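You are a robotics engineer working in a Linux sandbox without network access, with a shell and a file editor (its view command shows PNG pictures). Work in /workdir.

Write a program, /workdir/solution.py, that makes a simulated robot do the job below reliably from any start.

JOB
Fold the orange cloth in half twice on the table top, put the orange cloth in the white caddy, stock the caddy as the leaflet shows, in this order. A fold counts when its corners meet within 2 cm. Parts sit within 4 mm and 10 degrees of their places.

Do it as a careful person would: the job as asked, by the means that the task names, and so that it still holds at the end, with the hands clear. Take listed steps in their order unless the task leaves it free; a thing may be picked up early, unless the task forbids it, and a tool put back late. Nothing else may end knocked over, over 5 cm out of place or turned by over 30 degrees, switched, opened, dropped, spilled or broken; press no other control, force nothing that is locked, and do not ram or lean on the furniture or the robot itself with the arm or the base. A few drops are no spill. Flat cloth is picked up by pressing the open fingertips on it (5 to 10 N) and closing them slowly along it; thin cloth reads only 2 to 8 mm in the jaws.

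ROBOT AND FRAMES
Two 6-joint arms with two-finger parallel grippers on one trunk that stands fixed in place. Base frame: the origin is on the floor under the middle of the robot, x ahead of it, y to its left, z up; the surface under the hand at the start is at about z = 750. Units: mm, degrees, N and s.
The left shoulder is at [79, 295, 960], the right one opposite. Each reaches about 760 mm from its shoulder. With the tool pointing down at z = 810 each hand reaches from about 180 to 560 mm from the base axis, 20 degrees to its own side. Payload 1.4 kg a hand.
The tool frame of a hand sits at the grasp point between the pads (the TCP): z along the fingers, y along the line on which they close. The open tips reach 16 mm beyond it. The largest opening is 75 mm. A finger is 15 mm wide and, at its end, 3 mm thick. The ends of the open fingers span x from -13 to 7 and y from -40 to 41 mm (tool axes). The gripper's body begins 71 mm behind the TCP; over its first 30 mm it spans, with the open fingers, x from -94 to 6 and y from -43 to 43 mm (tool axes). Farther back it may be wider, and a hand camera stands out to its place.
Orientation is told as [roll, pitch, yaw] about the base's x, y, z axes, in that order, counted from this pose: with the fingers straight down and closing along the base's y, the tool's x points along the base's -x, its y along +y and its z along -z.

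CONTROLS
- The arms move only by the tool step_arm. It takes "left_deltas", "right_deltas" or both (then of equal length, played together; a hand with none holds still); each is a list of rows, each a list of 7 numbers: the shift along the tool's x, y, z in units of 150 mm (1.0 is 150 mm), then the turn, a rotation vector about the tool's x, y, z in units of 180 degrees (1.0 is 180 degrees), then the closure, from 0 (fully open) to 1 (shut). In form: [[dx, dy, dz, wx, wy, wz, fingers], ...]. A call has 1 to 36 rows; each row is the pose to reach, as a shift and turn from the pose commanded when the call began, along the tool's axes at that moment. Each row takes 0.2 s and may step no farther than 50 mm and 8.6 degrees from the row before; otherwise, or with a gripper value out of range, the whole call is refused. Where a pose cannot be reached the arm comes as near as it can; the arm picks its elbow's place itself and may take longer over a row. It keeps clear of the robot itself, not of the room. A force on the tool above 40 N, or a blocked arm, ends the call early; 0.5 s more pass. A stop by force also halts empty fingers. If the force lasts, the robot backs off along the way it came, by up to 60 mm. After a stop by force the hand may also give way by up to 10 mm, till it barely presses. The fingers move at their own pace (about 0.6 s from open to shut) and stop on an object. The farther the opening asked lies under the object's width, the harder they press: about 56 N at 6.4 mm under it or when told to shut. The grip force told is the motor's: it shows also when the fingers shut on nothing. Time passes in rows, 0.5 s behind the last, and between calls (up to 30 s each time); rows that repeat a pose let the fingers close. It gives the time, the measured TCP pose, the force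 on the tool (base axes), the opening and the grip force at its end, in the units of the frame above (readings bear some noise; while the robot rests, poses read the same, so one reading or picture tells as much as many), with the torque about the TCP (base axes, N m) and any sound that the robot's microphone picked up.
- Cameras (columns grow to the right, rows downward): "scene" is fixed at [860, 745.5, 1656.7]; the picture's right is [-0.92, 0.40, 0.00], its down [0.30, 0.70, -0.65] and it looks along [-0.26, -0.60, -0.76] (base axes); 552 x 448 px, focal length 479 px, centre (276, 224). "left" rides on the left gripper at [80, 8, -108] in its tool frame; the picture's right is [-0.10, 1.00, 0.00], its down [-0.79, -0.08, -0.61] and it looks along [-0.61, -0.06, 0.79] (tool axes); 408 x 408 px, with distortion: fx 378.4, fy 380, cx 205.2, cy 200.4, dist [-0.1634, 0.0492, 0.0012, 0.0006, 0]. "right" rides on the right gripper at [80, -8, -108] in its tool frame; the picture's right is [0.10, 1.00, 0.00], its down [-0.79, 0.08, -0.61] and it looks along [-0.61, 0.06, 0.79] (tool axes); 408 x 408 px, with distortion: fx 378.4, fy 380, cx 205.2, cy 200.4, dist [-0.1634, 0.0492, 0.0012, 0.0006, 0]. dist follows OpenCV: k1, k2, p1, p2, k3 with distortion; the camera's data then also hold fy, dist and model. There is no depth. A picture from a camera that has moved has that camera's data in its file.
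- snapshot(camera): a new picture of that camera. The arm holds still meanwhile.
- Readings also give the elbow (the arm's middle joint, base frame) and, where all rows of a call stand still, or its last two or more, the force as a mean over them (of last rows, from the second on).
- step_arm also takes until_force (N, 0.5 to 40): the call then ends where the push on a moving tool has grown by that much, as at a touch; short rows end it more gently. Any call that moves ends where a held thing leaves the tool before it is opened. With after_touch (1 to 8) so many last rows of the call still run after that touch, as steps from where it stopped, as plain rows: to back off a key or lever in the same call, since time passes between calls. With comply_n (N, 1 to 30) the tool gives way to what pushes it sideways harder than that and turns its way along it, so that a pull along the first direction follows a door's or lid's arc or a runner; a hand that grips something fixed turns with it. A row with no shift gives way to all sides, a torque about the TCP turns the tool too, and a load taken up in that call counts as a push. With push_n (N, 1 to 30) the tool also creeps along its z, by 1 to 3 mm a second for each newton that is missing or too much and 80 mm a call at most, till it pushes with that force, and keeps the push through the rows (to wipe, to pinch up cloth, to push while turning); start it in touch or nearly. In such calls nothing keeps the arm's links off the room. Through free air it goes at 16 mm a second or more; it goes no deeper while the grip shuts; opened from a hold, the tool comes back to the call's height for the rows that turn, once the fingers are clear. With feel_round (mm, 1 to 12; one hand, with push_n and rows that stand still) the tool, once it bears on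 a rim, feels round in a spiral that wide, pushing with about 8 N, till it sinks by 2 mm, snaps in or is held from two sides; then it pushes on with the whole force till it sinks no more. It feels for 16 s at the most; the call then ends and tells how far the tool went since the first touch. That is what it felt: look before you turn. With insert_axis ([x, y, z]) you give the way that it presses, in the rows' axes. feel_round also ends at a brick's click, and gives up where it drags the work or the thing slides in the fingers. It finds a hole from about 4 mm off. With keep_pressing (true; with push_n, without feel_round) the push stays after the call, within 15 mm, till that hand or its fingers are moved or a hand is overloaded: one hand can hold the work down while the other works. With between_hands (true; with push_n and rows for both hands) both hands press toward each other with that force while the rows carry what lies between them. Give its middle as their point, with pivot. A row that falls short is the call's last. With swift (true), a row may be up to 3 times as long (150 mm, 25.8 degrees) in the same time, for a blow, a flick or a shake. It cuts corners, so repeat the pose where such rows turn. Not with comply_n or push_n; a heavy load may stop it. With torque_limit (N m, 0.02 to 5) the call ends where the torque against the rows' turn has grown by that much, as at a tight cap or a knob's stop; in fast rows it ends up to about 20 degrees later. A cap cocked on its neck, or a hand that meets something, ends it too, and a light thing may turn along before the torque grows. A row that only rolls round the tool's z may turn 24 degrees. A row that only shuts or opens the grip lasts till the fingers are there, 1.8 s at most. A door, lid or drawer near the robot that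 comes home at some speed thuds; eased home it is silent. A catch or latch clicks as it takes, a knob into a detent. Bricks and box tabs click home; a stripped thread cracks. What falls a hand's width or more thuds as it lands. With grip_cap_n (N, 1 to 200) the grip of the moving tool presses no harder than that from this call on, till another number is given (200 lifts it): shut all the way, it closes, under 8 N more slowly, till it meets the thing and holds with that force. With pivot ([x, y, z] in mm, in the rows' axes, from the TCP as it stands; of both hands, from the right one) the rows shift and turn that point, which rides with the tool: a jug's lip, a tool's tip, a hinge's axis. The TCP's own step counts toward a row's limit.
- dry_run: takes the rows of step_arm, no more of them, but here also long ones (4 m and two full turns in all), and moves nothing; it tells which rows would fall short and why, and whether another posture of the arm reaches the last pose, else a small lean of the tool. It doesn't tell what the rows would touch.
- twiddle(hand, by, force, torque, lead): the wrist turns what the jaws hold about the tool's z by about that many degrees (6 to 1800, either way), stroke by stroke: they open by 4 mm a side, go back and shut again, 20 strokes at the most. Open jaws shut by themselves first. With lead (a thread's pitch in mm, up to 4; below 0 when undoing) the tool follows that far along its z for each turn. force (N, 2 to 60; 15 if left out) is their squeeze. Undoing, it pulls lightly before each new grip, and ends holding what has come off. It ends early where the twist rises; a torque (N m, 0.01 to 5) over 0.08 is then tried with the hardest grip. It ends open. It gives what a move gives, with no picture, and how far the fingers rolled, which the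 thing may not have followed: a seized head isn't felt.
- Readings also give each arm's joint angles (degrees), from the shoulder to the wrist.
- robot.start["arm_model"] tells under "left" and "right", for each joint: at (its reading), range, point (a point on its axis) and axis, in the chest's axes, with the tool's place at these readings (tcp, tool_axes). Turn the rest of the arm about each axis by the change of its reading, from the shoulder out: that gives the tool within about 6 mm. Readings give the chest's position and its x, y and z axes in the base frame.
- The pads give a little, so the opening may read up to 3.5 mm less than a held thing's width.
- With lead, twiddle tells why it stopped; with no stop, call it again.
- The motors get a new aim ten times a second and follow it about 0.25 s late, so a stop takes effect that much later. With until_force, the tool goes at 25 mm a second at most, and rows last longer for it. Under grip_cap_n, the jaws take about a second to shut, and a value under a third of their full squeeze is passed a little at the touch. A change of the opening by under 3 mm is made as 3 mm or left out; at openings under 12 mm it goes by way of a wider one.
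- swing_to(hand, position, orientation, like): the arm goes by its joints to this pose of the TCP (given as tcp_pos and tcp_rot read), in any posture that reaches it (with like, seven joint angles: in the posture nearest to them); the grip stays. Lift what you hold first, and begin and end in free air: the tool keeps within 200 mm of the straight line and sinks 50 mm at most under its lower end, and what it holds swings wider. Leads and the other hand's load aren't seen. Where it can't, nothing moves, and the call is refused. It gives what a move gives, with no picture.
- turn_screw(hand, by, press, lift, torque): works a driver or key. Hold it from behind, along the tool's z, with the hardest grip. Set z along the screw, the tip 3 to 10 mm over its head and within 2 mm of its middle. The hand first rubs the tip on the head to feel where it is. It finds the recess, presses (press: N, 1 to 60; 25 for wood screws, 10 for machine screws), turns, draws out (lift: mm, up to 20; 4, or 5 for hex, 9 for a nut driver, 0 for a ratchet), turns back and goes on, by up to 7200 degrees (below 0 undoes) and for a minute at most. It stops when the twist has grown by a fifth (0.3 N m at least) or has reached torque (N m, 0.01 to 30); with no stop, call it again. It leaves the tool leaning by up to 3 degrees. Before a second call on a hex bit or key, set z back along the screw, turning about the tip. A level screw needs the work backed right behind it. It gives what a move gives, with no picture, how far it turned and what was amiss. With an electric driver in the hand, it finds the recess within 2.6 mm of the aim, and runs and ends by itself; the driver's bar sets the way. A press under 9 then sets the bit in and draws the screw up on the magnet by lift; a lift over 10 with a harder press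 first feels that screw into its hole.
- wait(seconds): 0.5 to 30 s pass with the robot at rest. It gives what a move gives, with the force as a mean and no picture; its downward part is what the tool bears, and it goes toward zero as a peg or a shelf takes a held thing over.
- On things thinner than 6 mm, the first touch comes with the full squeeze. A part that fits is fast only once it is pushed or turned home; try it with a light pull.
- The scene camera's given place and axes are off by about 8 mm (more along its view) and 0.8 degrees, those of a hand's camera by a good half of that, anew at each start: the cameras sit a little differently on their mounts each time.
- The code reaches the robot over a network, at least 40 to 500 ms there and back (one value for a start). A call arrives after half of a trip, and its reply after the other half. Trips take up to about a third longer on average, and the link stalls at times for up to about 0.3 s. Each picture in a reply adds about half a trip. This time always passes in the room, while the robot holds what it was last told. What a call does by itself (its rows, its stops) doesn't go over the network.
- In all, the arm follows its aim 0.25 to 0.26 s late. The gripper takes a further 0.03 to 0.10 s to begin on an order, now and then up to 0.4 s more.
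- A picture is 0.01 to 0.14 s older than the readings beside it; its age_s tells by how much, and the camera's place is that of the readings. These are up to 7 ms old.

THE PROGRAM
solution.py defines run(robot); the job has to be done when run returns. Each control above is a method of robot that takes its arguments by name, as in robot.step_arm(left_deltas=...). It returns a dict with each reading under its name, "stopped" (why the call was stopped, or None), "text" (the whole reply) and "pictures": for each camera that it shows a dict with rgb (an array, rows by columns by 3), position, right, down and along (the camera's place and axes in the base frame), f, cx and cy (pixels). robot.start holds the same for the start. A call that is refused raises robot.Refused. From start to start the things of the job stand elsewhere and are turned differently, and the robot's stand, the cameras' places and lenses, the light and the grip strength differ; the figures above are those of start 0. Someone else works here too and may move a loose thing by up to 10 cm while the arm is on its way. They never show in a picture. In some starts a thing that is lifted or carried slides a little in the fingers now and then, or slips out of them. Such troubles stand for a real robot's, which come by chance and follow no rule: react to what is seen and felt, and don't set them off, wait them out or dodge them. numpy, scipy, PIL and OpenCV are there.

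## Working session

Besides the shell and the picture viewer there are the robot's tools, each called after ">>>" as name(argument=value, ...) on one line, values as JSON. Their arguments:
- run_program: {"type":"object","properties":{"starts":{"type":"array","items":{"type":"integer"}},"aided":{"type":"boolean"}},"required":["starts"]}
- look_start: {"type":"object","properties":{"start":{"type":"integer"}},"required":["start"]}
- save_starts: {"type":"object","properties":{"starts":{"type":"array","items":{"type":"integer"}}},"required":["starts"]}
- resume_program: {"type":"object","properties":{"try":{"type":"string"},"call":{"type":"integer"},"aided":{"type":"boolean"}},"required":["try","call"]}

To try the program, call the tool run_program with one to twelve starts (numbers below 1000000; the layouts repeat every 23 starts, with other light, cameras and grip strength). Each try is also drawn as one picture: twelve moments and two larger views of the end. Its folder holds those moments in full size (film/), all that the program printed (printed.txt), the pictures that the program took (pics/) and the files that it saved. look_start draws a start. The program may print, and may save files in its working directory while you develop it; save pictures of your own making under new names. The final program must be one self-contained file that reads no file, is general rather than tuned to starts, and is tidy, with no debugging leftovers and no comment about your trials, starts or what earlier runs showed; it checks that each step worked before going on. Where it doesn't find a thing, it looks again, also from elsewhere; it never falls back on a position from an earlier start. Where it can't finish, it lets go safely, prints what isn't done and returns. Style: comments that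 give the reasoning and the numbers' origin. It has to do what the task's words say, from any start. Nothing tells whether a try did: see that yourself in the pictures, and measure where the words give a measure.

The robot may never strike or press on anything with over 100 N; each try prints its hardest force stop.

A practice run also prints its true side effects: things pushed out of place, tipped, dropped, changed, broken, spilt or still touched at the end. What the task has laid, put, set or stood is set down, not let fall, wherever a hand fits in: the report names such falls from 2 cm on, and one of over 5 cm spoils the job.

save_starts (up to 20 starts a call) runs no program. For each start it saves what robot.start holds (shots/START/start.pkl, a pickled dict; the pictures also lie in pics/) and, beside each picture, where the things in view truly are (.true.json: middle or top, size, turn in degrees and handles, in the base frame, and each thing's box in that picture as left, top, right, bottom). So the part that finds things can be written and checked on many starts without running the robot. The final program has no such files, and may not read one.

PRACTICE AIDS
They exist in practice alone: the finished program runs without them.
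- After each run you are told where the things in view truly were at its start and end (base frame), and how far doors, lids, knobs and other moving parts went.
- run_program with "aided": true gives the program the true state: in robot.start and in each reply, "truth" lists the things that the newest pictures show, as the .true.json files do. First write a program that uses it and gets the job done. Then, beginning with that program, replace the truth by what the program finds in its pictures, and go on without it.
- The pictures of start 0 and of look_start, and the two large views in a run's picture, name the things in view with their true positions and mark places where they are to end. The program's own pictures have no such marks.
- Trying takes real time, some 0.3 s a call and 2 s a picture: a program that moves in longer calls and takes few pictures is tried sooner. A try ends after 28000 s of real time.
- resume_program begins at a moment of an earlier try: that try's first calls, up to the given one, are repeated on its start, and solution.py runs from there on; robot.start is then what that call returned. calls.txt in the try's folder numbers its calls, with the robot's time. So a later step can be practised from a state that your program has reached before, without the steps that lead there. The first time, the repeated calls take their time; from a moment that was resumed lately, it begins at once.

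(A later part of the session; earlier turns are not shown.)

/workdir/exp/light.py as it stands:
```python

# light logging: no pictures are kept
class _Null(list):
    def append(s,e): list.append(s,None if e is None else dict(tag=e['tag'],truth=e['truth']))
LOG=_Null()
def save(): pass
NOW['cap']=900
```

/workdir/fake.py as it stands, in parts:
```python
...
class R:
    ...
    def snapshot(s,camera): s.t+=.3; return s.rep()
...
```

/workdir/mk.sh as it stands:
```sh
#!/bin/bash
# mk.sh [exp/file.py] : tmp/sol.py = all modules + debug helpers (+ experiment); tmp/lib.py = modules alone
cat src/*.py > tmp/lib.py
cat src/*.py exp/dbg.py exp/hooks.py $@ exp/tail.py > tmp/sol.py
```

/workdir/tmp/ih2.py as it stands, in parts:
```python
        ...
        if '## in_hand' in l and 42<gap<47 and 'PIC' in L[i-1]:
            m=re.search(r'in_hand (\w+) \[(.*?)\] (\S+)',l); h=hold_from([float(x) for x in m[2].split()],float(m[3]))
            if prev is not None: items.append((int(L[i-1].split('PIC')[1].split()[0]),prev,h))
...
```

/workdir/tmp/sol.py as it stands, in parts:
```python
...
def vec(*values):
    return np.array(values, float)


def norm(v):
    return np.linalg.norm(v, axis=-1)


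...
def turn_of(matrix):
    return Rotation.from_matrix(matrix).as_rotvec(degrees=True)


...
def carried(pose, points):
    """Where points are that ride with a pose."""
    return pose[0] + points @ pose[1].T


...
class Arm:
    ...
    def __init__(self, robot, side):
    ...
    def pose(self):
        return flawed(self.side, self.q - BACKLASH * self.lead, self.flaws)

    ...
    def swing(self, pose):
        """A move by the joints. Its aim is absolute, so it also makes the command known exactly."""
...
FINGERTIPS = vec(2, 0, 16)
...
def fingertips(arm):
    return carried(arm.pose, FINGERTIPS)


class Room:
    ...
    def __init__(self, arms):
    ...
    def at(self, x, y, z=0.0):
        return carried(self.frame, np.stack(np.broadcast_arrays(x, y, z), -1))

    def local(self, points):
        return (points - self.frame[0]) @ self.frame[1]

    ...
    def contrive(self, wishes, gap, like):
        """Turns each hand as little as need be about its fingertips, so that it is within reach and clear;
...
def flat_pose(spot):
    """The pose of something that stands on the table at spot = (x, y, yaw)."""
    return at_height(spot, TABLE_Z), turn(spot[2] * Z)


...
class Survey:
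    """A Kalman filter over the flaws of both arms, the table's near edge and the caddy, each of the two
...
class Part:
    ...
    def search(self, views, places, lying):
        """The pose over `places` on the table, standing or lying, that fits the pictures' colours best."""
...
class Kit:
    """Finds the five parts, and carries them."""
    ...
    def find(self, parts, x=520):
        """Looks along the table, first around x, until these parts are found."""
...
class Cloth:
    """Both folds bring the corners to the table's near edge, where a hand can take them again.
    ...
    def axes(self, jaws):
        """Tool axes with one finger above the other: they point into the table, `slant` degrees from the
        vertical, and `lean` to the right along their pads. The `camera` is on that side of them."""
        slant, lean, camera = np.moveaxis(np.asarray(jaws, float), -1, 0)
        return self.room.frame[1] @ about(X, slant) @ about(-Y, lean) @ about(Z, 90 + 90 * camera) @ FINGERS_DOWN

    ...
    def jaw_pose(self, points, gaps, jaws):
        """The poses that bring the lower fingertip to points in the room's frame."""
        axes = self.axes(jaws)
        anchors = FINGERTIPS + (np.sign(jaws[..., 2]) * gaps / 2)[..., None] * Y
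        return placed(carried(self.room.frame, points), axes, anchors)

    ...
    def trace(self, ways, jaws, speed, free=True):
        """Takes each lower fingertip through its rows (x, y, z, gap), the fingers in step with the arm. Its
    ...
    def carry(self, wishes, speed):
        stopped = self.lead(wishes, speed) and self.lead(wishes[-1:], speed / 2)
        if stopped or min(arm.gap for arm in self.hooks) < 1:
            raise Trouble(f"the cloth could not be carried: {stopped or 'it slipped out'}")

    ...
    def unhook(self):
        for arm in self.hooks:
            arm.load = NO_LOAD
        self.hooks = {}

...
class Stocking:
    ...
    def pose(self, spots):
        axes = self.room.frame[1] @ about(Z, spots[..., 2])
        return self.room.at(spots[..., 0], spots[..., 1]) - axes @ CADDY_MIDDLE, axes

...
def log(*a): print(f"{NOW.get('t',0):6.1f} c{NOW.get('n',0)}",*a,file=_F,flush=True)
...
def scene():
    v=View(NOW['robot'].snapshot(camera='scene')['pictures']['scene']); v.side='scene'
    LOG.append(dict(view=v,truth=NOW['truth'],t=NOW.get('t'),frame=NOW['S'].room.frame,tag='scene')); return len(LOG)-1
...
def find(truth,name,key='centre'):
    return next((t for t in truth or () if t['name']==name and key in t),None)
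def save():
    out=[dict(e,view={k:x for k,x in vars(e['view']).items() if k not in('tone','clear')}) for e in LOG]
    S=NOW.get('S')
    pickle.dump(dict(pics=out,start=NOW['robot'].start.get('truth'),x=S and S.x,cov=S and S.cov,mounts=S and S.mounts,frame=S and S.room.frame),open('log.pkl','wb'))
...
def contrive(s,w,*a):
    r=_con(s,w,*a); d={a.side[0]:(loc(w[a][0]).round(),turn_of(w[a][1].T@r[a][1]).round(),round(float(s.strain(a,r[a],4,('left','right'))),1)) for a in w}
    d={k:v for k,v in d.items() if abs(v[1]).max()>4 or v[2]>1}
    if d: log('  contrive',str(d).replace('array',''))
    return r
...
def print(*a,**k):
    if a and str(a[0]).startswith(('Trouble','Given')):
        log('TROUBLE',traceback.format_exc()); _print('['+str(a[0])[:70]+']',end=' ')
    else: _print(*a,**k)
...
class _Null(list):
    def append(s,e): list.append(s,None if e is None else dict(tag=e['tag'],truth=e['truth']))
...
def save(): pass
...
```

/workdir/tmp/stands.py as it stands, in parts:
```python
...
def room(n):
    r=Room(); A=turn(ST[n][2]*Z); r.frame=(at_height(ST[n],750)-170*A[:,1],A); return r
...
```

```bash
cd /workdir; cat > tmp/g1.py <<'EOF'
import sys,glob,re
import numpy as np
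np.set_printoptions(suppress=True,precision=0,linewidth=220)
def T(l):
    m=l[l.rindex(' T ')+3:].split()[:4]
    return np.array([[float(x) for x in c.split(',')] for c in m])
for run in sys.argv[1:]:
  for f in sorted(glob.glob(f'runs/{run}_start*/log.txt')):
    L=open(f).read().split('\n')
    i2=[i for i,l in enumerate(L) if '@@ F2' in l]
    if not i2: continue
    L=L[i2[-1]-3:]
    st=int(re.search(r'start(\d+)',f).group(1))
    print('==',st,'L',st%23)
    last=None
    for l in L:
        if '## measure' in l and ' T ' in l: last=l
        if '## scoop' in l:
            print('  before ',T(last).tolist() if last else '')
            print('  ',l[l.index('## scoop'):].replace('array','').replace(' ',''))
        if 'STATE' in l and ' T ' in l:
            tag=l.split('STATE')[1].split()[0]
            print('  ',tag.ljust(7),T(l).astype(int).tolist(), l[l.index('['):l.rindex(']')].replace(' ','') if tag=='laid' else '')
        if '@@ in' in l: break
EOF
python tmp/g1.py 069
```

```text
== 2693 L 2
  before  [[139.0, -12.0, 8.0], [141.0, -16.0, 13.0], [137.0, -11.0, 19.0], [137.0, -12.0, 1.0]]
   ##scoopTrue[('l',-1,([50.,-20.,1.]),8.8,([185.8,3.8,29.1]),([-42.7,-20.5]))]
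   scooped [[139, -8, 37], [140, -11, 45], [137, -8, 49], [139, -11, 29]] 
   laid    [[-62, 112, 34], [-60, 106, 41], [-63, 108, 46], [-52, 107, 11]] [(([-14.7,123.5,30.1]),([-42.7,-20.5]),([61.8,-19.8,1.]))
   free    [[-64, 111, 12], [-66, 106, 18], [-63, 104, 23], [-61, 106, 7]] 
   in      [[-64, 111, 12], [-66, 106, 18], [-63, 104, 23], [-61, 106, 7]] 
== 2694 L 3
  before  [[139.0, -5.0, 8.0], [142.0, -20.0, 12.0], [141.0, -13.0, 20.0], [136.0, -6.0, 3.0]]
   ##scoopTrue[('l',-1,([50.,-20.,1.]),9.3,([190.4,0.5,24.7]),([-45.4,-16.2]))]
   scooped [[140, -8, 25], [139, -23, 36], [138, -16, 41], [141, -12, 17]] 
   laid    [[-66, 111, 22], [-68, 95, 30], [-69, 99, 37], [-64, 104, 13]] [(([-16.9,119.7,24.9]),([-45.4,-16.2]),([60.8,-19.9,1.]))
   free    [[-68, 109, 12], [-67, 94, 15], [-69, 96, 22], [-66, 99, 7]] 
   in      [[-68, 109, 12], [-67, 94, 15], [-69, 96, 22], [-66, 99, 7]] 
== 2695 L 4
  before  [[144.0, -16.0, 7.0], [146.0, -20.0, 12.0], [151.0, -17.0, 19.0], [141.0, -13.0, 1.0]]
   ##scoopTrue[('l',-1,([50.,-10.,1.]),8.9,([197.5,0.1,24.7]),([-44.7,-18.8]))]
   scooped [[144, -16, 32], [142, -19, 42], [151, -17, 48], [143, -17, 25]] 
   laid    [[-70, 106, 29], [-71, 100, 39], [-64, 99, 45], [-71, 106, 20]] [(([-16.8,122.,26.5]),([-44.7,-18.8]),([60.8,-9.9,1.]))
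   free    [[-71, 103, 13], [-74, 96, 18], [-59, 92, 24], [-71, 103, 7]] 
   in      [[-71, 103, 13], [-74, 96, 18], [-59, 92, 24], [-71, 103, 7]] 
== 2697 L 6
  before  [[138.0, -17.0, 8.0], [143.0, -10.0, 14.0], [142.0, 0.0, 20.0], [138.0, -19.0, 0.0]]
   ##scoopTrue[('l',-1,([45.,0.,-1.]),10.8,([187.1,2.8,25.3]),([-43.4,-23.2]))]
   scooped [[133, -21, 31], [136, -8, 39], [141, 0, 43], [137, -27, 24]] 
   laid    [[-71, 100, 26], [-68, 105, 33], [-61, 110, 41], [-65, 91, 15]] [(([-16.9,120.9,24.7]),([-43.4,-23.2]),([60.5,-0.4,-1.]))
   free    [[-69, 96, 13], [-71, 126, 19], [-62, 127, 25], [-64, 88, 7]] 
   in      [[-69, 96, 13], [-71, 126, 19], [-62, 127, 25], [-64, 88, 7]] 
== 2698 L 7
  before  [[134.0, -17.0, 7.0], [138.0, -24.0, 11.0], [136.0, -16.0, 19.0], [134.0, -16.0, 0.0]]
   ##scoopTrue[('l',-1,([50.,-30.,1.]),8.8,([190.8,1.,22.3]),([-48.7,-21.5]))]
   scooped [[137, -14, 33], [139, -20, 45], [142, -13, 48], [139, -17, 24]] 
   laid    [[-41, 106, 29], [-40, 98, 40], [-37, 104, 45], [-38, 105, 17]] [(([12.1,121.6,24.3]),([-48.7,-21.5]),([60.9,-29.2,1.]))
   free    [[-42, 104, 12], [-42, 94, 17], [-35, 96, 23], [-38, 102, 7]] 
   in      [[-42, 104, 12], [-42, 94, 17], [-35, 96, 23], [-38, 102, 7]] 
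== 2700 L 9
  before  [[139.0, -10.0, 7.0], [144.0, -14.0, 14.0], [136.0, -9.0, 18.0], [139.0, -13.0, 1.0]]
   ##scoopTrue[('l',-1,([50.,-30.,1.]),8.8,([190.8,1.5,23.2]),([-45.5,-18.9]))]
   scooped [[141, -10, 27], [143, -12, 37], [139, -8, 42], [144, -16, 21]] 
   laid    [[-64, 113, 28], [-62, 108, 36], [-66, 112, 42], [-61, 108, 20]] [(([-14.6,122.2,27.7]),([-45.5,-18.9]),([61.3,-29.5,1.]))
   free    [[-65, 112, 12], [-63, 104, 17], [-66, 107, 22], [-60, 104, 7]] 
   in      [[-65, 112, 12], [-63, 104, 17], [-66, 107, 22], [-60, 104, 7]] 
== 2701 L 10
  before  [[134.0, -11.0, 9.0], [134.0, -4.0, 15.0], [141.0, -5.0, 21.0], [131.0, -10.0, 2.0]]
   ##scoopTrue[('l',-1,([50.,-20.,1.]),8.3,([196.4,0.4,24.3]),([-46.5,-16.8]))]
   scooped [[138, -15, 27], [136, -8, 31], [144, -7, 40], [136, -17, 18]] 
   laid    [[-68, 115, 25], [-70, 120, 29], [-61, 115, 40], [-36, 106, 8]] [(([-9.4,125.5,27.7]),([-46.5,-16.8]),([61.7,-19.2,1.]))
   free    [[-64, 114, 16], [-66, 122, 19], [-57, 113, 34], [-36, 103, 7]] 
   in      [[-64, 114, 16], [-66, 122, 19], [-57, 113, 34], [-36, 103, 7]] 
== 2704 L 13
  before  [[135.0, -13.0, 8.0], [131.0, -8.0, 13.0], [136.0, -7.0, 19.0], [133.0, -12.0, 2.0]]
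   ##scoopTrue[('l',-1,([40.,10.,1.]),8.4,([176.5,-3.3,23.8]),([-46.4,-9.]))]
   scooped [[140, -14, 35], [136, -10, 38], [142, -14, 46], [140, -12, 27]] 
   laid    [[-54, 109, 34], [-58, 111, 37], [-52, 105, 43], [-54, 114, 26]] [(([-20.1,119.8,27.1]),([-46.4,-9.]),([61.4,9.9,1.]))
   free    [[-54, 106, 12], [-58, 108, 18], [-49, 102, 22], [-53, 105, 7]] 
   in      [[-54, 106, 12], [-58, 108, 18], [-49, 102, 22], [-53, 105, 7]] 
== 2707 L 16
  before  [[141.0, -5.0, 9.0], [141.0, -16.0, 13.0], [141.0, -10.0, 20.0], [140.0, -11.0, 3.0]]
   ##scoopTrue[('l',-1,([50.,-10.,1.]),8.4,([184.4,0.7,21.4]),([-45.4,-13.6]))]
   scooped [[142, -9, 23], [140, -20, 33], [140, -14, 37], [144, -15, 21]] 
   laid    [[-60, 111, 28], [-62, 99, 35], [-62, 104, 40], [-58, 105, 26]] [(([-18.,120.9,29.3]),([-45.4,-13.6]),([61.5,-9.9,1.]))
   free    [[-62, 108, 12], [-63, 97, 15], [-58, 94, 22], [-52, 88, 7]] 
   in      [[-62, 108, 12], [-63, 97, 15], [-58, 94, 22], [-52, 88, 7]] 
== 2709 L 18
  before  [[148.0, -9.0, 8.0], [142.0, -17.0, 12.0], [139.0, -9.0, 20.0], [148.0, -13.0, 2.0]]
   ##scoopTrue[('l',-1,([50.,-10.,1.]),8.9,([182.4,0.,24.4]),([-45.8,-16.7]))]
   scooped [[149, -10, 28], [142, -20, 36], [140, -12, 39], [151, -15, 24]] 
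   laid    [[-57, 113, 30], [-63, 101, 37], [-66, 108, 41], [-54, 108, 26]] [(([-23.4,124.6,29.2]),([-45.8,-16.7]),([61.5,-10.,1.]))
   free    [[-59, 112, 12], [-65, 101, 16], [-64, 102, 22], [-57, 106, 7]] 
   in      [[-59, 112, 12], [-65, 101, 16], [-64, 102, 22], [-57, 106, 7]] 
== 2711 L 20
  before  [[145.0, -8.0, 8.0], [134.0, -11.0, 12.0], [132.0, -6.0, 18.0], [144.0, -12.0, 2.0]]
   ##scoopTrue[('l',-1,([40.,0.,1.]),8.3,([181.6,0.4,25.]),([-47.9,-18.1]))]
   scooped [[148, -9, 32], [135, -13, 38], [133, -9, 42], [148, -11, 31]] 
   laid    [[-52, 113, 33], [-65, 107, 36], [-67, 109, 42], [-51, 111, 31]] [(([-19.1,122.6,29.4]),([-47.9,-18.1]),([61.5,0.3,1.]))
   free    [[-55, 109, 12], [-68, 105, 13], [-65, 102, 19], [-52, 101, 7]] 
   in      [[-55, 109, 12], [-68, 105, 13], [-65, 102, 19], [-52, 101, 7]] 
== 2712 L 21
  before  [[136.0, -12.0, 8.0], [130.0, -8.0, 13.0], [127.0, 2.0, 20.0], [138.0, -14.0, 1.0]]
   ##scoopTrue[('l',-1,([40.,0.,1.]),8.2,([178.7,-0.,23.9]),([-48.2,-19.5]))]
   scooped [[141, -10, 35], [133, -6, 40], [133, -1, 41], [143, -10, 32]] 
   laid    [[-49, 110, 34], [-57, 111, 40], [-57, 117, 43], [-47, 111, 31]] [(([-12.5,120.8,28.6]),([-48.2,-19.5]),([61.3,0.3,1.]))
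   free    [[-56, 113, 11], [-65, 115, 15], [-60, 114, 22], [-43, 94, 7]] 
   in      [[-56, 113, 11], [-65, 115, 15], [-60, 114, 22], [-43, 94, 7]] 
```

```bash
cd /workdir; grep -n -E "^(TRAY|CADDY|BLOCK)|TRAY_.*=" src/*.py | head; for s in 2712 2697 2701 2707; do echo $s; ls runs/069_start$s/pics | grep png | tail -7 | tr '\n' ' '; echo; done; grep -A40 "@@ F2" runs/069_start2712/log.txt | cut -c1-200 | tail -5; awk '/## scoop/{n=NR} {a[NR]=$0} END{for(i=n-6;i<=NR;i++)print a[i]}' runs/069_start2712/log.txt | cut -c1-220 | head -40
```

```text
src/40_caddy.py:5:CADDY_HALF, TRAY_BACK, BLOCK_FRONT, BLOCK_BACK = 125.0, -97.0, 98.0, 154.0
src/40_caddy.py:6:TRAY_FLOOR, TRAY_RIM, BLOCK_TOP, WALL = 4.0, 22.0, 36.0, 4.5
src/80_stock.py:5:CADDY_MIDDLE = vec(0, (TRAY_BACK + BLOCK_BACK) / 2, 0)
src/80_stock.py:6:CADDY_WEIGHT = vec(0, 70, 0)    # about where it bears: the block and the bottles are the heavy end
2712
180_left.png 187_left.png 189_left.png 194_left.png 199_left.png 201_left.png 203_left.png 
2697
152_left.png 160_right.png 163_left.png 169_left.png 174_left.png 176_left.png 178_left.png 
2701
155_left.png 163_left.png 165_left.png 171_left.png 175_left.png 178_left.png 180_left.png 
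2707
176_left.png 178_left.png 180_left.png 187_left.png 191_left.png 194_left.png 196_left.png 
 346.8 c156 PIC 49 left scoop
 346.8 c156 see_edge True 0.01s
 346.8 c156 corner (-1,) [130.5 -14.7]
 349.1 c157   go l 6 [176.7  -3.6  10.1] e [-1.3 -1.3 -0.8] [-0.6  0.3 -0.1] F [-0.6  0.4  2. ] gap 74.9  
 351.4 c158   go l 8 [175.3  20.8  24.6] e [-1.1  0.  -0.4] [ 0.4 -0.1 -0.3] F [-0.7 -0.1 -1.1] gap 65.7  
 346.8 c156 see_edge True 0.01s
 346.8 c156 corner (-1,) [130.5 -14.7]
 349.1 c157   go l 6 [176.7  -3.6  10.1] e [-1.3 -1.3 -0.8] [-0.6  0.3 -0.1] F [-0.6  0.4  2. ] gap 74.9  
 351.4 c158   go l 8 [175.3  20.8  24.6] e [-1.1  0.  -0.4] [ 0.4 -0.1 -0.3] F [-0.7 -0.1 -1.1] gap 65.7  
 354.0 c159   go l 7 [175.9   1.7  24.7] e [-0.7 -0.5 -0.3] [-0.1  0.4 -0.1] F [ 2.4  1.3 -1.4] gap 12.2  
 355.3 c160   grip [('l', 0, 8.2)] {'grip_cap_n': 200} 
 355.3 c160 ## scoop True [('l', -1, array([40.,  0.,  1.]), 8.2, array([178.7,  -0. ,  23.9]), array([-48.2, -19.5]))]
 355.3 c161 PIC 50 left scoop
 355.3 c161 STATE scooped 50 T 141,-10,35 133,-6,40 133,-1,41 143,-10,32
 358.3 c162   go l 10 [178.9   7.3 133.2] e [-2.6 -0.7 -1.7] [0.2 0.7 0.2] F [-1.1  0.3 -1.6] gap 8.2  
 362.0 c163   go l 15 [-14.2 203.6 132.4] e [-5.1 -0.4 -5.2] [-0.1  1.8  0.8] F [-1.2 -3.3  0.2] gap 8.2  
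 365.9 c164   go l 16 [-12.5 120.8  28.6] e [-0.1 -1.8 -0.3] [-0.8  0.7  0.1] F [1.1 0.  1.4] gap 8.2  
 365.9 c165 PIC 51 left let_go
 365.9 c165 STATE laid [(([-12.5, 120.8,  28.6]), ([-48.2, -19.5]), ([61.3,  0.3,  1. ]))] 51 T -49,110,34 -57,111,40 -57,117,43 -47,111,31
 369.9 c166   go l 15 [-11.3  94.1  94.3] e [ 2.3 -1.9 -0.9] [-0.4 -0.9 -0.4] F [-0.2 -0.9 -1.7] gap 56.4  
 369.9 c167 PIC 52 left let_go
 369.9 c167 STATE free 52 T -56,113,11 -65,115,15 -60,114,22 -43,94,7
 369.9 c167 vantage True 0.04s
 369.9 c167 route (12, np.float64(0.0)) 0.00s
 373.8 c168   go l 14 [ 91.3  23.2 297.8] e [2.4 0.6 0.9] [-0.1 -1.   0.3] F [-0.4  1.  -1.4] gap 74.9  
 373.8 c169 PIC 53 left is_in
 373.8 c169 see_caddy True 0.08s
 373.8 c169 STATE in T -56,113,11 -65,115,15 -60,114,22 -43,94,7
 373.8 c169 @@ in 1 [23, 5, 9, 26, 4, 30]
 373.8 c169 route (8, np.float64(0.0)) 0.00s
 375.9 c170   go l 5 [144.4 -53.2 237.9] e [-1.6 -2.4  3.6] [-0.3 -0.5 -0.5] F [1.5 0.3 1.4] gap 74.9  
```

```bash
cd /workdir; python - <<'EOF'
from PIL import Image
import glob
rows=[]
for s in (2712,2697,2701,2707):
    f=sorted(glob.glob(f'runs/069_start{s}/pics/*.png'))[-4:]
    rows.append(f)
W=408
im=Image.new('RGB',(W*4,W*4))
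for r,fs in enumerate(rows):
    for c,f in enumerate(fs): im.paste(Image.open(f).convert('RGB'),(c*W,r*W))
im.save('tmp/a.png')
EOF
```

```text
(no output)
```

View /workdir/tmp/a.png

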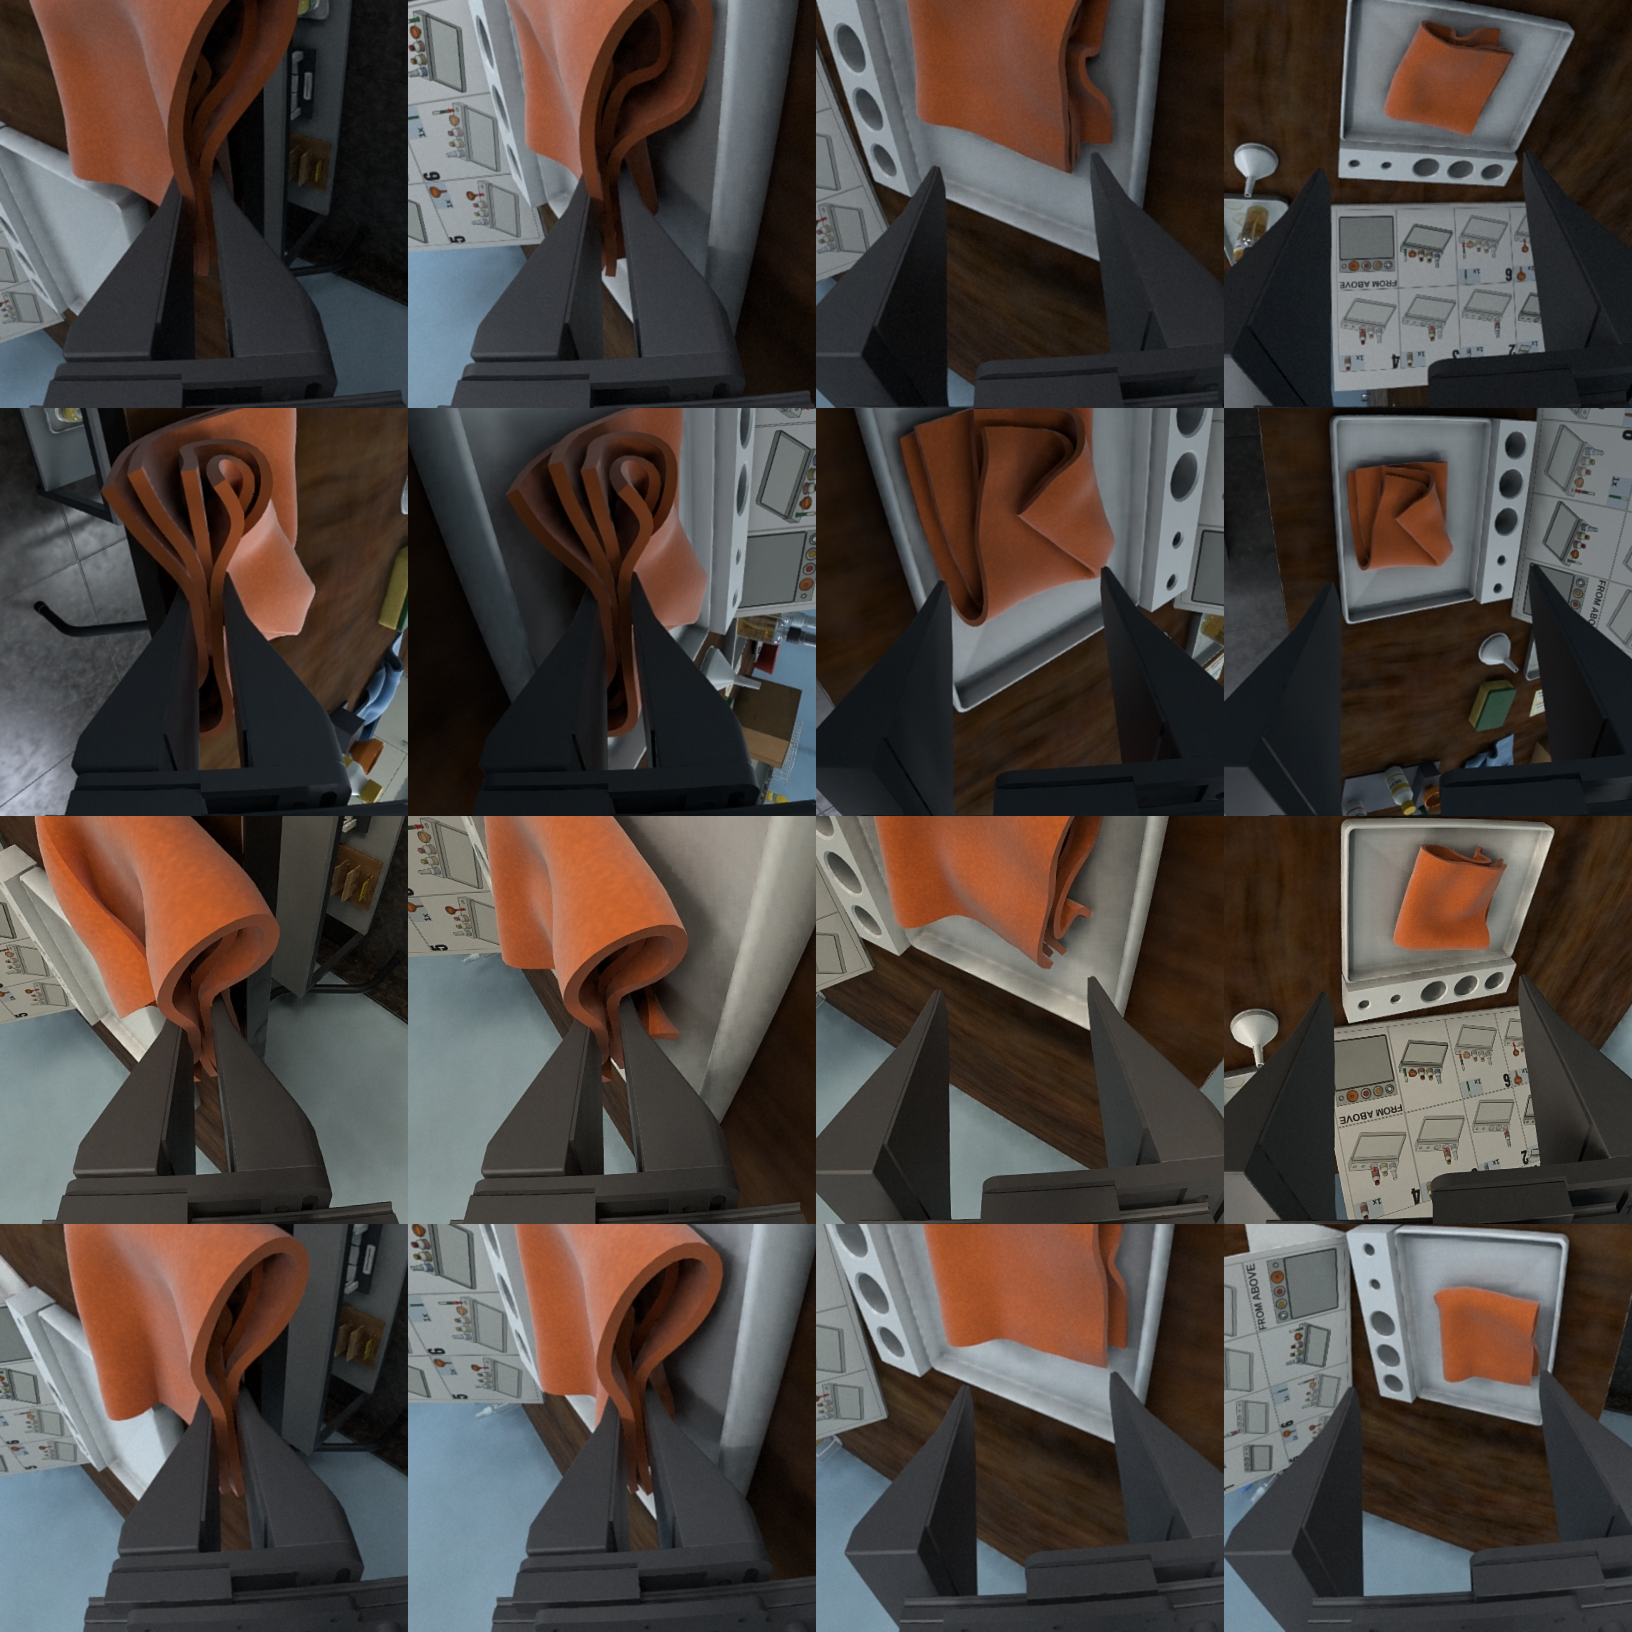

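```bash
cd /workdir; sed -n 1,75p src/50_survey.py | grep -n -A22 "def __init__"; grep -n -A25 "class Room" src/25_shape.py; grep -n -A34 "def contrive" src/25_shape.py; ls runs | tail -3; ls runs | grep -v "_start" | head; tail -22 runs/069_start2712/calls.txt | cut -c1-100; grep -n -A8 "def __init__" src/65_kit.py
```

```text
63:    def __init__(self, robot):
64-        self.robot = robot
65-        self.arms = {side: Arm(robot, side) for side in TURRET}
66-        self.room = Room(self.arms)
67-        self.stated = {side: stated_mount(robot, side) for side in TURRET}
68-        self.mounts = dict(self.stated)
69-        n = len(FLAW_SIZES)
70-        self.slices = {"left": slice(0, n), "right": slice(n, 2 * n)}
71-        self.x = np.zeros(2 * n + 6)
72-        self.doubts = 0    # sightings of the edge in a row that did not fit
73-        self.cov = np.diag(np.r_[FLAW_SIZES, FLAW_SIZES, np.ones(6)] ** 2)
74-
75-    @property
64:class Room:
65-    """What the hands keep clear of, by name: boxes, and things made of balls. Its frame has its origin
66-    on the table's near edge, x along that edge to the right and y into the table."""
67-
68-    def __init__(self, arms):
69-        self.arms, self.frame = arms, None
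70-        self.berth = 0    # mm that are kept from the things over and above the margins
71-        base = np.zeros(3), np.eye(3)
72-        # The robot's beam and turrets reach as far as dry_run lets a hand come. Until the table has
73-        # been searched, the hands stay above bottle height.
74-        self.boxes = {"beam": [box(base, (-100, 173), (-440, 440), (755, 858))],
75-                      "unknown": [box(base, (0, 2000), (-2000, 2000), (0, TABLE_Z + 125))]}
76-        self.things = {"turrets": np.array([(*place[:2], z, 75) for place in TURRET.values() for z in (880, 940)])}
77-
78-    def at(self, x, y, z=0.0):
79-        return carried(self.frame, np.stack(np.broadcast_arrays(x, y, z), -1))
80-
81-    def local(self, points):
82-        return (points - self.frame[0]) @ self.frame[1]
83-
84-    def other(self, arm):
85-        return next(other for other in self.arms.values() if other is not arm)
86-
87-    def air(self, balls, but=()):
88-        """For each ball of a hand, the air around it. The fingers' ends may touch the table."""
89-        gaps = [clearance(balls, np.vstack([thing for name, thing in self.things.items() if name not in but])) - self.berth]
111:    def contrive(self, wishes, gap, like):
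112-        """Turns each hand as little as need be about its fingertips, so that it is within reach and clear;
113-        least readily about the line on which it closes, which would twist the cloth. Its slant changes by little
114-        more than 25 degrees, or it could get caught behind a bottle. A wish is (point, axes) by arm. Returns the
115-        poses by arm."""
116-        but = [arm.side for arm in wishes]
117-
118-        def poses(x):
119-            return {arm: placed(point, axes @ turn(x[..., 3 * i:3 * i + 3]))
120-                    for i, (arm, (point, axes)) in enumerate(wishes.items())}
121-
122-        def misses(x):
123-            tried = poses(x)
124-            out = [x / np.tile((40, 10, 20), len(wishes)), np.maximum(abs(x[..., ::3]) - 25, 0) / 3,
125-                   *[self.misfits(arm, pose, gap, but) for arm, pose in tried.items()]]
126-            if len(tried) == 2:
127-                out.append(crowding(*[body(arm, pose, gap) for arm, pose in tried.items()]))
128-            return np.concatenate(out, -1)
129-
130-        def slope(step):
131-            tried = misses(start + step + 0.01 * np.eye(len(step) + 1, len(step), -1))
132-            return (tried[1:] - tried[0]).T / 0.01
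133-
134-        start = np.concatenate([turn_of(axes.T @ like[arm][1]) for arm, (_, axes) in wishes.items()])
135-        fit = least_squares(lambda step: misses(start + step), 0 * start, slope, x_scale=10, ftol=1e-3, max_nfev=25)
136-        return poses(start + fit.x)
137-
138-    def route(self, arm, goal, but=()):
139-        """The clearest of the ways that rise, go over by the joints and come down, and its strain."""
140-        start, gap = arm.pose, max(arm.gap, arm.opening)
141-        ends = self.strain(arm, stacked([start, goal]), gap, but, margin=18).max()    # no way avoids these
142-
143-        def rise(pose, height, back, aside):
144-            way = Z - back * pose[1][:, 2] * vec(1, 1, 0) - back * toward(arm.bearing(pose[0]))
145-            way += aside * toward(heading(pose[0] - self.other(arm).pose[0]))
069_start2709
069_start2711
069_start2712
149 333.4 s step_arm
150 334.9 s step_arm
151 336.0 s step_arm
152 337.9 s step_arm
153 342.4 s step_arm
154 342.6 s snapshot
155 346.8 s step_arm
156 347.1 s snapshot
157 349.1 s step_arm
158 351.4 s step_arm
159 354.0 s step_arm
160 355.3 s step_arm
161 355.5 s snapshot
162 358.3 s step_arm
163 362.0 s step_arm
164 365.9 s step_arm
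165 366.1 s snapshot
166 369.9 s step_arm
167 370.1 s snapshot
168 373.8 s step_arm
169 374.0 s snapshot
170 375.9 s step_arm
40:    def __init__(self, survey):
41-        self.survey, self.room, self.arms = survey, survey.room, list(survey.arms.values())
42-        self.parts = [Part(name) for name in OUTLINES]
43-        self.views, self.seated = [], []
44-        self.level = np.zeros((0, 3))    # places where a bottle can stand
45-        self.cloth_to_fold = True
46-        self.arm = self.part = self.hold = None    # who carries what, and its pose in the hand
47-
48-    def note(self, part, pose):
```

```bash
cd /workdir; cat > tmp/mkres.py <<'EOF'
import glob,re,sys
out={}
for f in sorted(glob.glob('runs/069_start*/log.txt')):
    L=open(f).read().split('\n'); st=int(re.search(r'start(\d+)',f).group(1))
    i=[i for i,l in enumerate(L) if '## scoop True' in l][-1]
    j=[float(x) for x in re.search(r"array\(\[(.*?)\]",L[i]).group(1).split(',')]
    side=int(re.search(r"\('.', (-?\d)",L[i]).group(1))
    gos=[l for l in L[i:] if ' go ' in l]
    def tip(l): return [float(x) for x in re.search(r'\[(.*?)\]',l).group(1).split()]
    sc=[l for l in L[i:] if 'STATE scooped' in l][0]
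    out[st]=dict(jaws=j,side=side,hover=tip(gos[1]),place=tip(gos[2]),call=int(gos[1].split()[1][1:]))
    print(st,out[st]['call'])
open('exp/resdata.py','w').write('\nRES='+repr(out)+'\n')
EOF
python tmp/mkres.py
cat > exp/r1.py <<'EOF'

def run(robot):
    import re
    d=RES[int(re.search(r'start(\d+)',os.getcwd()).group(1))]
    Survey.__init__.__globals__['stated_mount']=lambda robot,side:None
    S=Survey(robot); K=Kit(S); C=Cloth(K); arm=S.arms['left']; room=S.room
    scene()
    c=find(NOW['truth'],'white caddy','top') 
    if c is None: c=dict(top=(463,610),yaw=-90)
    f=flat_pose(vec(*c['top'][:2],c['yaw'])); room.frame=NOW['F']=carried(f,-170*Y),f[1]
    del room.boxes['unknown']
    jaws=vec(*d['jaws']); side=d['side']
    arm.flaws[9:12]=turn_of(arm.pose[1].T@C.axes((50,*jaws[1:])))
    arm.flaws[12:15]=room.at(*d['hover'])-fingertips(arm)
    arm.opening=0
    arm.swing(arm.pose)
    C.layers=4; C.hooks={arm:vec(0,0)}; C.open_side=side
    place=vec(*d['place'][:2],4)+(0,1,0)
    def show(tag):
        scene(); c=find(NOW['truth'],'orange cloth')
        if c is None: print(tag,None); return
        P=room.local(vec(*c['own_corners'])); P=P[np.argsort(P[:,2])] if 'o' not in NOW else P
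        print(tag,P.round().astype(int).tolist(),round(norm(P[:,None,:2]-P[:,:2]).max()),end=' ')
    variant(C,arm,place,jaws,side,show)
    show('free')
    S.robot.snapshot(camera='left')

def leave(C,arm,camera,rows,slants,speed=45):
    rows=vec(*rows)
    ways={arm:np.r_[C.tip(arm),arm.gap]+rows}
    like,jaws={arm:arm.pose},{arm:[C.jaws(arm.pose[1],camera)]}
    C.unhook()
    for row,slant in enumerate(slants,1):
        poses={arm:C.jaw_pose(ways[arm][row,:3],ways[arm][row,3],np.r_[slant,jaws[arm][0][1:]])}
        like=C.room.contrive({arm:(carried(pose,FINGERTIPS),pose[1]) for arm,pose in poses.items()},rows[row,3],like)
        jaws[arm].append(C.jaws(like[arm][1],camera))
    C.trace(ways,jaws,speed,free=False)
def down(C,arm,place,jaws,rows):
    C.carry([{arm:(place+row[:3],C.axes((row[3],*jaws[1:])))} for row in vec(*rows)],55)
EOF
cat > exp/v1.py <<'EOF'

def variant(C,arm,place,jaws,side,show):
    down(C,arm,place,jaws,[(0,85,100,55),(0,45,84,60),(0,15,55,62),(0,0,25,62)])
    show('laid')
    leave(C,arm,jaws[2],[(0,0,0,0),(3*side,0,-2,25),(25*side,-6,-6,48),(45*side,-22,-4,48),(50*side,-40,5,48),(50*side,-52,50,48)],(58,52,45,40,40))
EOF
./mk.sh exp/light.py exp/resdata.py exp/r1.py exp/v1.py; cp tmp/sol.py solution.py; python -c "
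import ast;ast.parse(open('solution.py').read())"
```

```text
2693 132
2694 128
2695 180
2697 140
2698 150
2700 125
2701 143
2704 160
2707 155
2709 181
2711 155
2712 163
```

>>> resume_program(try="069_start2712", call=163, aided=true)

```text
start 2712: the program ran to its end; ended at 372 s after 7 calls; force stops 0; side effects: none; picture: runs/070_start2712/film.png
truly, at the start (base frame, mm): orange cloth middle [438.0, 331.0, 754.0], its own corners [[331.0, 468.0, 754.0], [302.0, 222.0, 753.0], [547.0, 208.0, 753.0], [569.0, 423.0, 753.0]], 98% lying open; table top top [750.0, 552.0, 750.0], turned 0.0 degrees; white caddy top [463.0, 610.0, 754.0], turned -90.0 degrees; sealed blue spray middle [409.0, 36.0, 814.0], turned -172.0 degrees; small refill bottle middle [349.0, -34.0, 768.0], turned -6.0 degrees; small water bottle middle [334.0, 119.0, 800.0], turned 136.0 degrees; orange funnel middle [409.0, 130.0, 787.0], turned -18.0 degrees; neck brush middle [480.0, 51.0, 812.0], turned -1.0 degrees; small funnel middle [625.0, 365.0, 784.0], turned 0.0 degrees; white caddy middle [491.0, 610.0, 768.0], turned -90.0 degrees; kit board middle [415.0, 90.0, 769.0], turned -91.0 degrees; sponge middle [630.0, 240.0, 766.0]; dust cap middle [745.0, 352.0, 862.0], turned 40.0 degrees; black spray button middle [745.0, 352.0, 863.0], slid to -0.0 (shut 0.0, open 6.0); sprayer middle [745.0, 352.0, 806.0], turned 40.0 degrees
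truly, at the end (base frame, mm): orange cloth middle [457.0, 603.0, 768.0], its own corners [[406.0, 664.0, 762.0], [408.0, 670.0, 768.0], [406.0, 664.0, 774.0], [390.0, 658.0, 757.0]], 27% lying open; table top top [750.0, 552.0, 750.0], turned 0.0 degrees; white caddy top [463.0, 610.0, 754.0], turned -90.0 degrees; sealed blue spray middle [409.0, 36.0, 814.0], turned -172.0 degrees; small refill bottle middle [349.0, -34.0, 768.0], turned -6.0 degrees; small water bottle middle [438.0, -52.0, 794.0], turned 85.0 degrees; orange funnel middle [409.0, 130.0, 787.0], turned -18.0 degrees; neck brush middle [480.0, 51.0, 812.0], turned -1.0 degrees; white caddy middle [491.0, 610.0, 768.0], turned -90.0 degrees; small funnel middle [625.0, 365.0, 784.0], turned 0.0 degrees; caddy leaflet middle [802.0, 690.0, 883.0], turned -85.0 degrees
truly, parts that move: black spray button slides from 0 (shut) to 6 (open) mm: -0 at the start, -0 to -0 on the way, -0 at the end; white spray button slides from 0 (shut) to 6 (open) mm: -0 at the start, -0 to -0 on the way, -0 at the end; bottle carton lid turns from 0 (shut) to 150 (open) degrees: -0 at the start, -0 to -0 on the way, -0 at the end
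laid [[-42, 112, 27], [-45, 111, 31], [-53, 112, 36], [-53, 118, 39]] 13 free [[-48, 97, 7], [-54, 113, 12], [-60, 115, 18], [-54, 113, 24]] 22
```

>>> resume_program(try="069_start2701", call=143, aided=true)

```text
start 2701: the program ran to its end; ended at 302 s after 7 calls; force stops 0; side effects: none; picture: runs/071_start2701/film.png
truly, at the start (base frame, mm): orange cloth middle [516.0, 102.0, 754.0], its own corners [[509.0, 276.0, 754.0], [342.0, 92.0, 753.0], [534.0, -61.0, 753.0], [676.0, 101.0, 753.0]], 97% lying open; white caddy top [723.0, 281.0, 754.0], turned -135.0 degrees; sealed blue spray middle [275.0, -187.0, 765.0], turned -35.0 degrees; small refill bottle middle [409.0, 40.0, 771.0], turned -29.0 degrees; small water bottle middle [253.0, -29.0, 800.0], turned 119.0 degrees; orange funnel middle [412.0, -81.0, 787.0], turned -35.0 degrees; neck brush middle [375.0, -135.0, 812.0], turned -35.0 degrees; kit board middle [343.0, -66.0, 769.0], turned -125.0 degrees; wiping cloth middle [429.0, -272.0, 760.0], its own corners [[439.0, -219.0, 753.0], [548.0, -249.0, 753.0], [480.0, -316.0, 760.0], [297.0, -264.0, 767.0]], 65% lying open; sponge middle [580.0, -99.0, 766.0]; label middle [635.0, -263.0, 751.0], turned -45.0 degrees; small funnel middle [665.0, -7.0, 784.0], turned -45.0 degrees; label middle [659.0, -239.0, 751.0], turned -45.0 degrees; bottle carton lid middle [569.0, -457.0, 878.0], turned to -0.0 degrees (shut 0.0, open 150.0); label backing card middle [665.0, -269.0, 750.0], turned -45.0 degrees; black spray button middle [740.0, -101.0, 863.0], slid to -0.0 (shut 0.0, open 6.0)
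truly, at the end (base frame, mm): orange cloth middle [726.0, 289.0, 771.0], its own corners [[736.0, 368.0, 771.0], [743.0, 364.0, 773.0], [729.0, 364.0, 788.0], [723.0, 371.0, 759.0]], 25% lying open; sealed blue spray middle [275.0, -187.0, 765.0], turned -35.0 degrees; small refill bottle middle [340.0, -34.0, 800.0], turned 153.0 degrees; small water bottle middle [253.0, -29.0, 800.0], turned 119.0 degrees; orange funnel middle [412.0, -81.0, 787.0], turned -35.0 degrees; neck brush middle [375.0, -135.0, 812.0], turned -35.0 degrees; white caddy middle [743.0, 261.0, 768.0], turned -135.0 degrees; bottle carton lid middle [569.0, -457.0, 878.0], turned to -0.0 degrees (shut 0.0, open 150.0); wiping cloth middle [429.0, -272.0, 760.0], its own corners [[439.0, -219.0, 753.0], [548.0, -249.0, 753.0], [480.0, -316.0, 760.0], [297.0, -264.0, 767.0]], 65% lying open; caddy leaflet middle [965.0, 82.0, 883.0], turned -142.0 degrees; small funnel middle [665.0, -7.0, 784.0], turned -45.0 degrees; bottle carton middle [576.0, -449.0, 814.0], turned -45.0 degrees
truly, parts that move: bottle carton lid turns from 0 (shut) to 150 (open) degrees: -0 at the start, -0 to -0 on the way, -0 at the end; black spray button slides from 0 (shut) to 6 (open) mm: -0 at the start, -0 to -0 on the way, -0 at the end; white spray button slides from 0 (shut) to 6 (open) mm: -0 at the start, -0 to -0 on the way, -0 at the end
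laid [[-35, 105, 10], [-65, 113, 26], [-67, 120, 31], [-57, 114, 42]] 35 free [[-64, 106, 9], [-71, 118, 21], [-73, 125, 23], [-63, 116, 38]] 21
```

```bash
cd /workdir; ls -ltr --time-style=full-iso runs | tail -3
```

```text
drwxr-xr-x 4 agent agent 4096 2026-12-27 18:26:35.965047491 +0000 069_start2709
drwxr-xr-x 4 agent agent 4096 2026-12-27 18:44:58.837094009 +0000 070_start2712
drwxr-xr-x 4 agent agent 4096 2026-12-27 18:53:33.085115699 +0000 071_start2701
```

```bash
cd /workdir; cat > exp/v1.py <<'EOF'

def variant(C,arm,place,jaws,side,show):
    down(C,arm,place,jaws,[(0,85,100,55),(0,45,84,60),(0,15,55,62),(0,0,25,62)])
    leave(C,arm,jaws[2],[(0,0,0,0),(3*side,0,-2,25),(10*side,0,-7,40)],(60,56))
    show('open'); C.survey.robot.snapshot(camera='left')
    leave(C,arm,jaws[2],[(0,0,0,0),(25*side,0,0,8)],(56,))
    show('mid'); C.survey.robot.snapshot(camera='left')
    leave(C,arm,jaws[2],[(0,0,0,0),(30*side,0,3,0),(35*side,-30,12,0),(35*side,-52,55,0)],(56,50,45))
EOF
./mk.sh exp/light.py exp/resdata.py exp/r1.py exp/v1.py; cp tmp/sol.py solution.py
```

```text
(no output)
```

>>> resume_program(try="069_start2712", call=163, aided=true)

```text
start 2712: the program ran to its end; ended at 376 s after 12 calls; force stops 0; side effects: none; picture: runs/072_start2712/film.png
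truly, at the start (base frame, mm): orange cloth middle [438.0, 331.0, 754.0], its own corners [[331.0, 468.0, 754.0], [302.0, 222.0, 753.0], [547.0, 208.0, 753.0], [569.0, 423.0, 753.0]], 98% lying open; table top top [750.0, 552.0, 750.0], turned 0.0 degrees; white caddy top [463.0, 610.0, 754.0], turned -90.0 degrees; sealed blue spray middle [409.0, 36.0, 814.0], turned -172.0 degrees; small refill bottle middle [349.0, -34.0, 768.0], turned -6.0 degrees; small water bottle middle [334.0, 119.0, 800.0], turned 136.0 degrees; orange funnel middle [409.0, 130.0, 787.0], turned -18.0 degrees; neck brush middle [480.0, 51.0, 812.0], turned -1.0 degrees; small funnel middle [625.0, 365.0, 784.0], turned 0.0 degrees; white caddy middle [491.0, 610.0, 768.0], turned -90.0 degrees; kit board middle [415.0, 90.0, 769.0], turned -91.0 degrees; sponge middle [630.0, 240.0, 766.0]; dust cap middle [745.0, 352.0, 862.0], turned 40.0 degrees; black spray button middle [745.0, 352.0, 863.0], slid to -0.0 (shut 0.0, open 6.0); sprayer middle [745.0, 352.0, 806.0], turned 40.0 degrees
truly, at the end (base frame, mm): orange cloth middle [472.0, 626.0, 772.0], its own corners [[457.0, 702.0, 766.0], [461.0, 706.0, 770.0], [452.0, 700.0, 779.0], [457.0, 701.0, 758.0]], 26% lying open; table top top [750.0, 552.0, 750.0], turned 0.0 degrees; white caddy top [463.0, 610.0, 754.0], turned -90.0 degrees; sealed blue spray middle [409.0, 36.0, 814.0], turned -172.0 degrees; small refill bottle middle [349.0, -34.0, 768.0], turned -6.0 degrees; small water bottle middle [438.0, -52.0, 794.0], turned 85.0 degrees; orange funnel middle [409.0, 130.0, 787.0], turned -18.0 degrees; neck brush middle [480.0, 51.0, 812.0], turned -1.0 degrees; white caddy middle [491.0, 610.0, 768.0], turned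 -90.0 degrees; caddy leaflet middle [802.0, 690.0, 883.0], turned -85.0 degrees; small funnel middle [625.0, 365.0, 784.0], turned 0.0 degrees
truly, parts that move: black spray button slides from 0 (shut) to 6 (open) mm: -0 at the start, -0 to -0 on the way, -0 at the end
open [[-54, 119, 22], [-56, 122, 26], [-64, 124, 30], [-59, 123, 37]] 11 mid [[-73, 137, 33], [-74, 140, 38], [-79, 144, 42], [-73, 142, 51]] 9 free [[-91, 164, 8], [-92, 164, 16], [-96, 168, 20], [-90, 159, 29]] 11
```

```bash
cd /workdir; cat > exp/v1.py <<'EOF'

def variant(C,arm,place,jaws,side,show):
    place=place+(0,8,0)
    down(C,arm,place,jaws,[(0,80,100,55),(0,45,84,60),(0,15,55,62),(0,0,25,60),(0,-3,6,52)])
    show('laid')
    leave(C,arm,jaws[2],[(0,0,0,0),(0,-2,0,22),(0,-14,1,40),(0,-28,6,48),(0,-45,55,48)],(46,38,35,35))
EOF
./mk.sh exp/light.py exp/resdata.py exp/r1.py exp/v1.py; cp tmp/sol.py solution.py
```

```text
(no output)
```

>>> resume_program(try="069_start2712", call=163, aided=true)

```text
start 2712: the program ran to its end; ended at 372 s after 7 calls; force stops 0; side effects: none; picture: runs/073_start2712/film.png
truly, at the start (base frame, mm): orange cloth middle [438.0, 331.0, 754.0], its own corners [[331.0, 468.0, 754.0], [302.0, 222.0, 753.0], [547.0, 208.0, 753.0], [569.0, 423.0, 753.0]], 98% lying open; table top top [750.0, 552.0, 750.0], turned 0.0 degrees; white caddy top [463.0, 610.0, 754.0], turned -90.0 degrees; sealed blue spray middle [409.0, 36.0, 814.0], turned -172.0 degrees; small refill bottle middle [349.0, -34.0, 768.0], turned -6.0 degrees; small water bottle middle [334.0, 119.0, 800.0], turned 136.0 degrees; orange funnel middle [409.0, 130.0, 787.0], turned -18.0 degrees; neck brush middle [480.0, 51.0, 812.0], turned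 -1.0 degrees; small funnel middle [625.0, 365.0, 784.0], turned 0.0 degrees; white caddy middle [491.0, 610.0, 768.0], turned -90.0 degrees; kit board middle [415.0, 90.0, 769.0], turned -91.0 degrees; sponge middle [630.0, 240.0, 766.0]; dust cap middle [745.0, 352.0, 862.0], turned 40.0 degrees; black spray button middle [745.0, 352.0, 863.0], slid to -0.0 (shut 0.0, open 6.0); sprayer middle [745.0, 352.0, 806.0], turned 40.0 degrees
truly, at the end (base frame, mm): orange cloth middle [464.0, 603.0, 769.0], its own corners [[413.0, 659.0, 775.0], [417.0, 668.0, 779.0], [418.0, 664.0, 785.0], [400.0, 651.0, 775.0]], 26% lying open; table top top [750.0, 552.0, 750.0], turned 0.0 degrees; white caddy top [463.0, 610.0, 754.0], turned -90.0 degrees; sealed blue spray middle [409.0, 36.0, 814.0], turned -172.0 degrees; small refill bottle middle [349.0, -34.0, 768.0], turned -6.0 degrees; small water bottle middle [438.0, -52.0, 794.0], turned 85.0 degrees; orange funnel middle [409.0, 130.0, 787.0], turned -18.0 degrees; neck brush middle [480.0, 51.0, 812.0], turned -1.0 degrees; white caddy middle [491.0, 610.0, 768.0], turned -90.0 degrees; small funnel middle [625.0, 365.0, 784.0], turned 0.0 degrees; caddy leaflet middle [802.0, 690.0, 883.0], turned -85.0 degrees; black spray button middle [745.0, 352.0, 863.0], slid to -0.0 (shut 0.0, open 6.0); sprayer middle [745.0, 352.0, 806.0], turned 40.0 degrees; spray bottle middle [745.0, 352.0, 798.0], turned 40.0 degrees
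truly, parts that move: black spray button slides from 0 (shut) to 6 (open) mm: -0 at the start, -0 to -0 on the way, -0 at the end
laid [[-44, 124, 24], [-46, 124, 27], [-55, 126, 33], [-55, 132, 35]] 14 free [[-49, 120, 25], [-41, 107, 25], [-58, 124, 29], [-54, 125, 35]] 24
```

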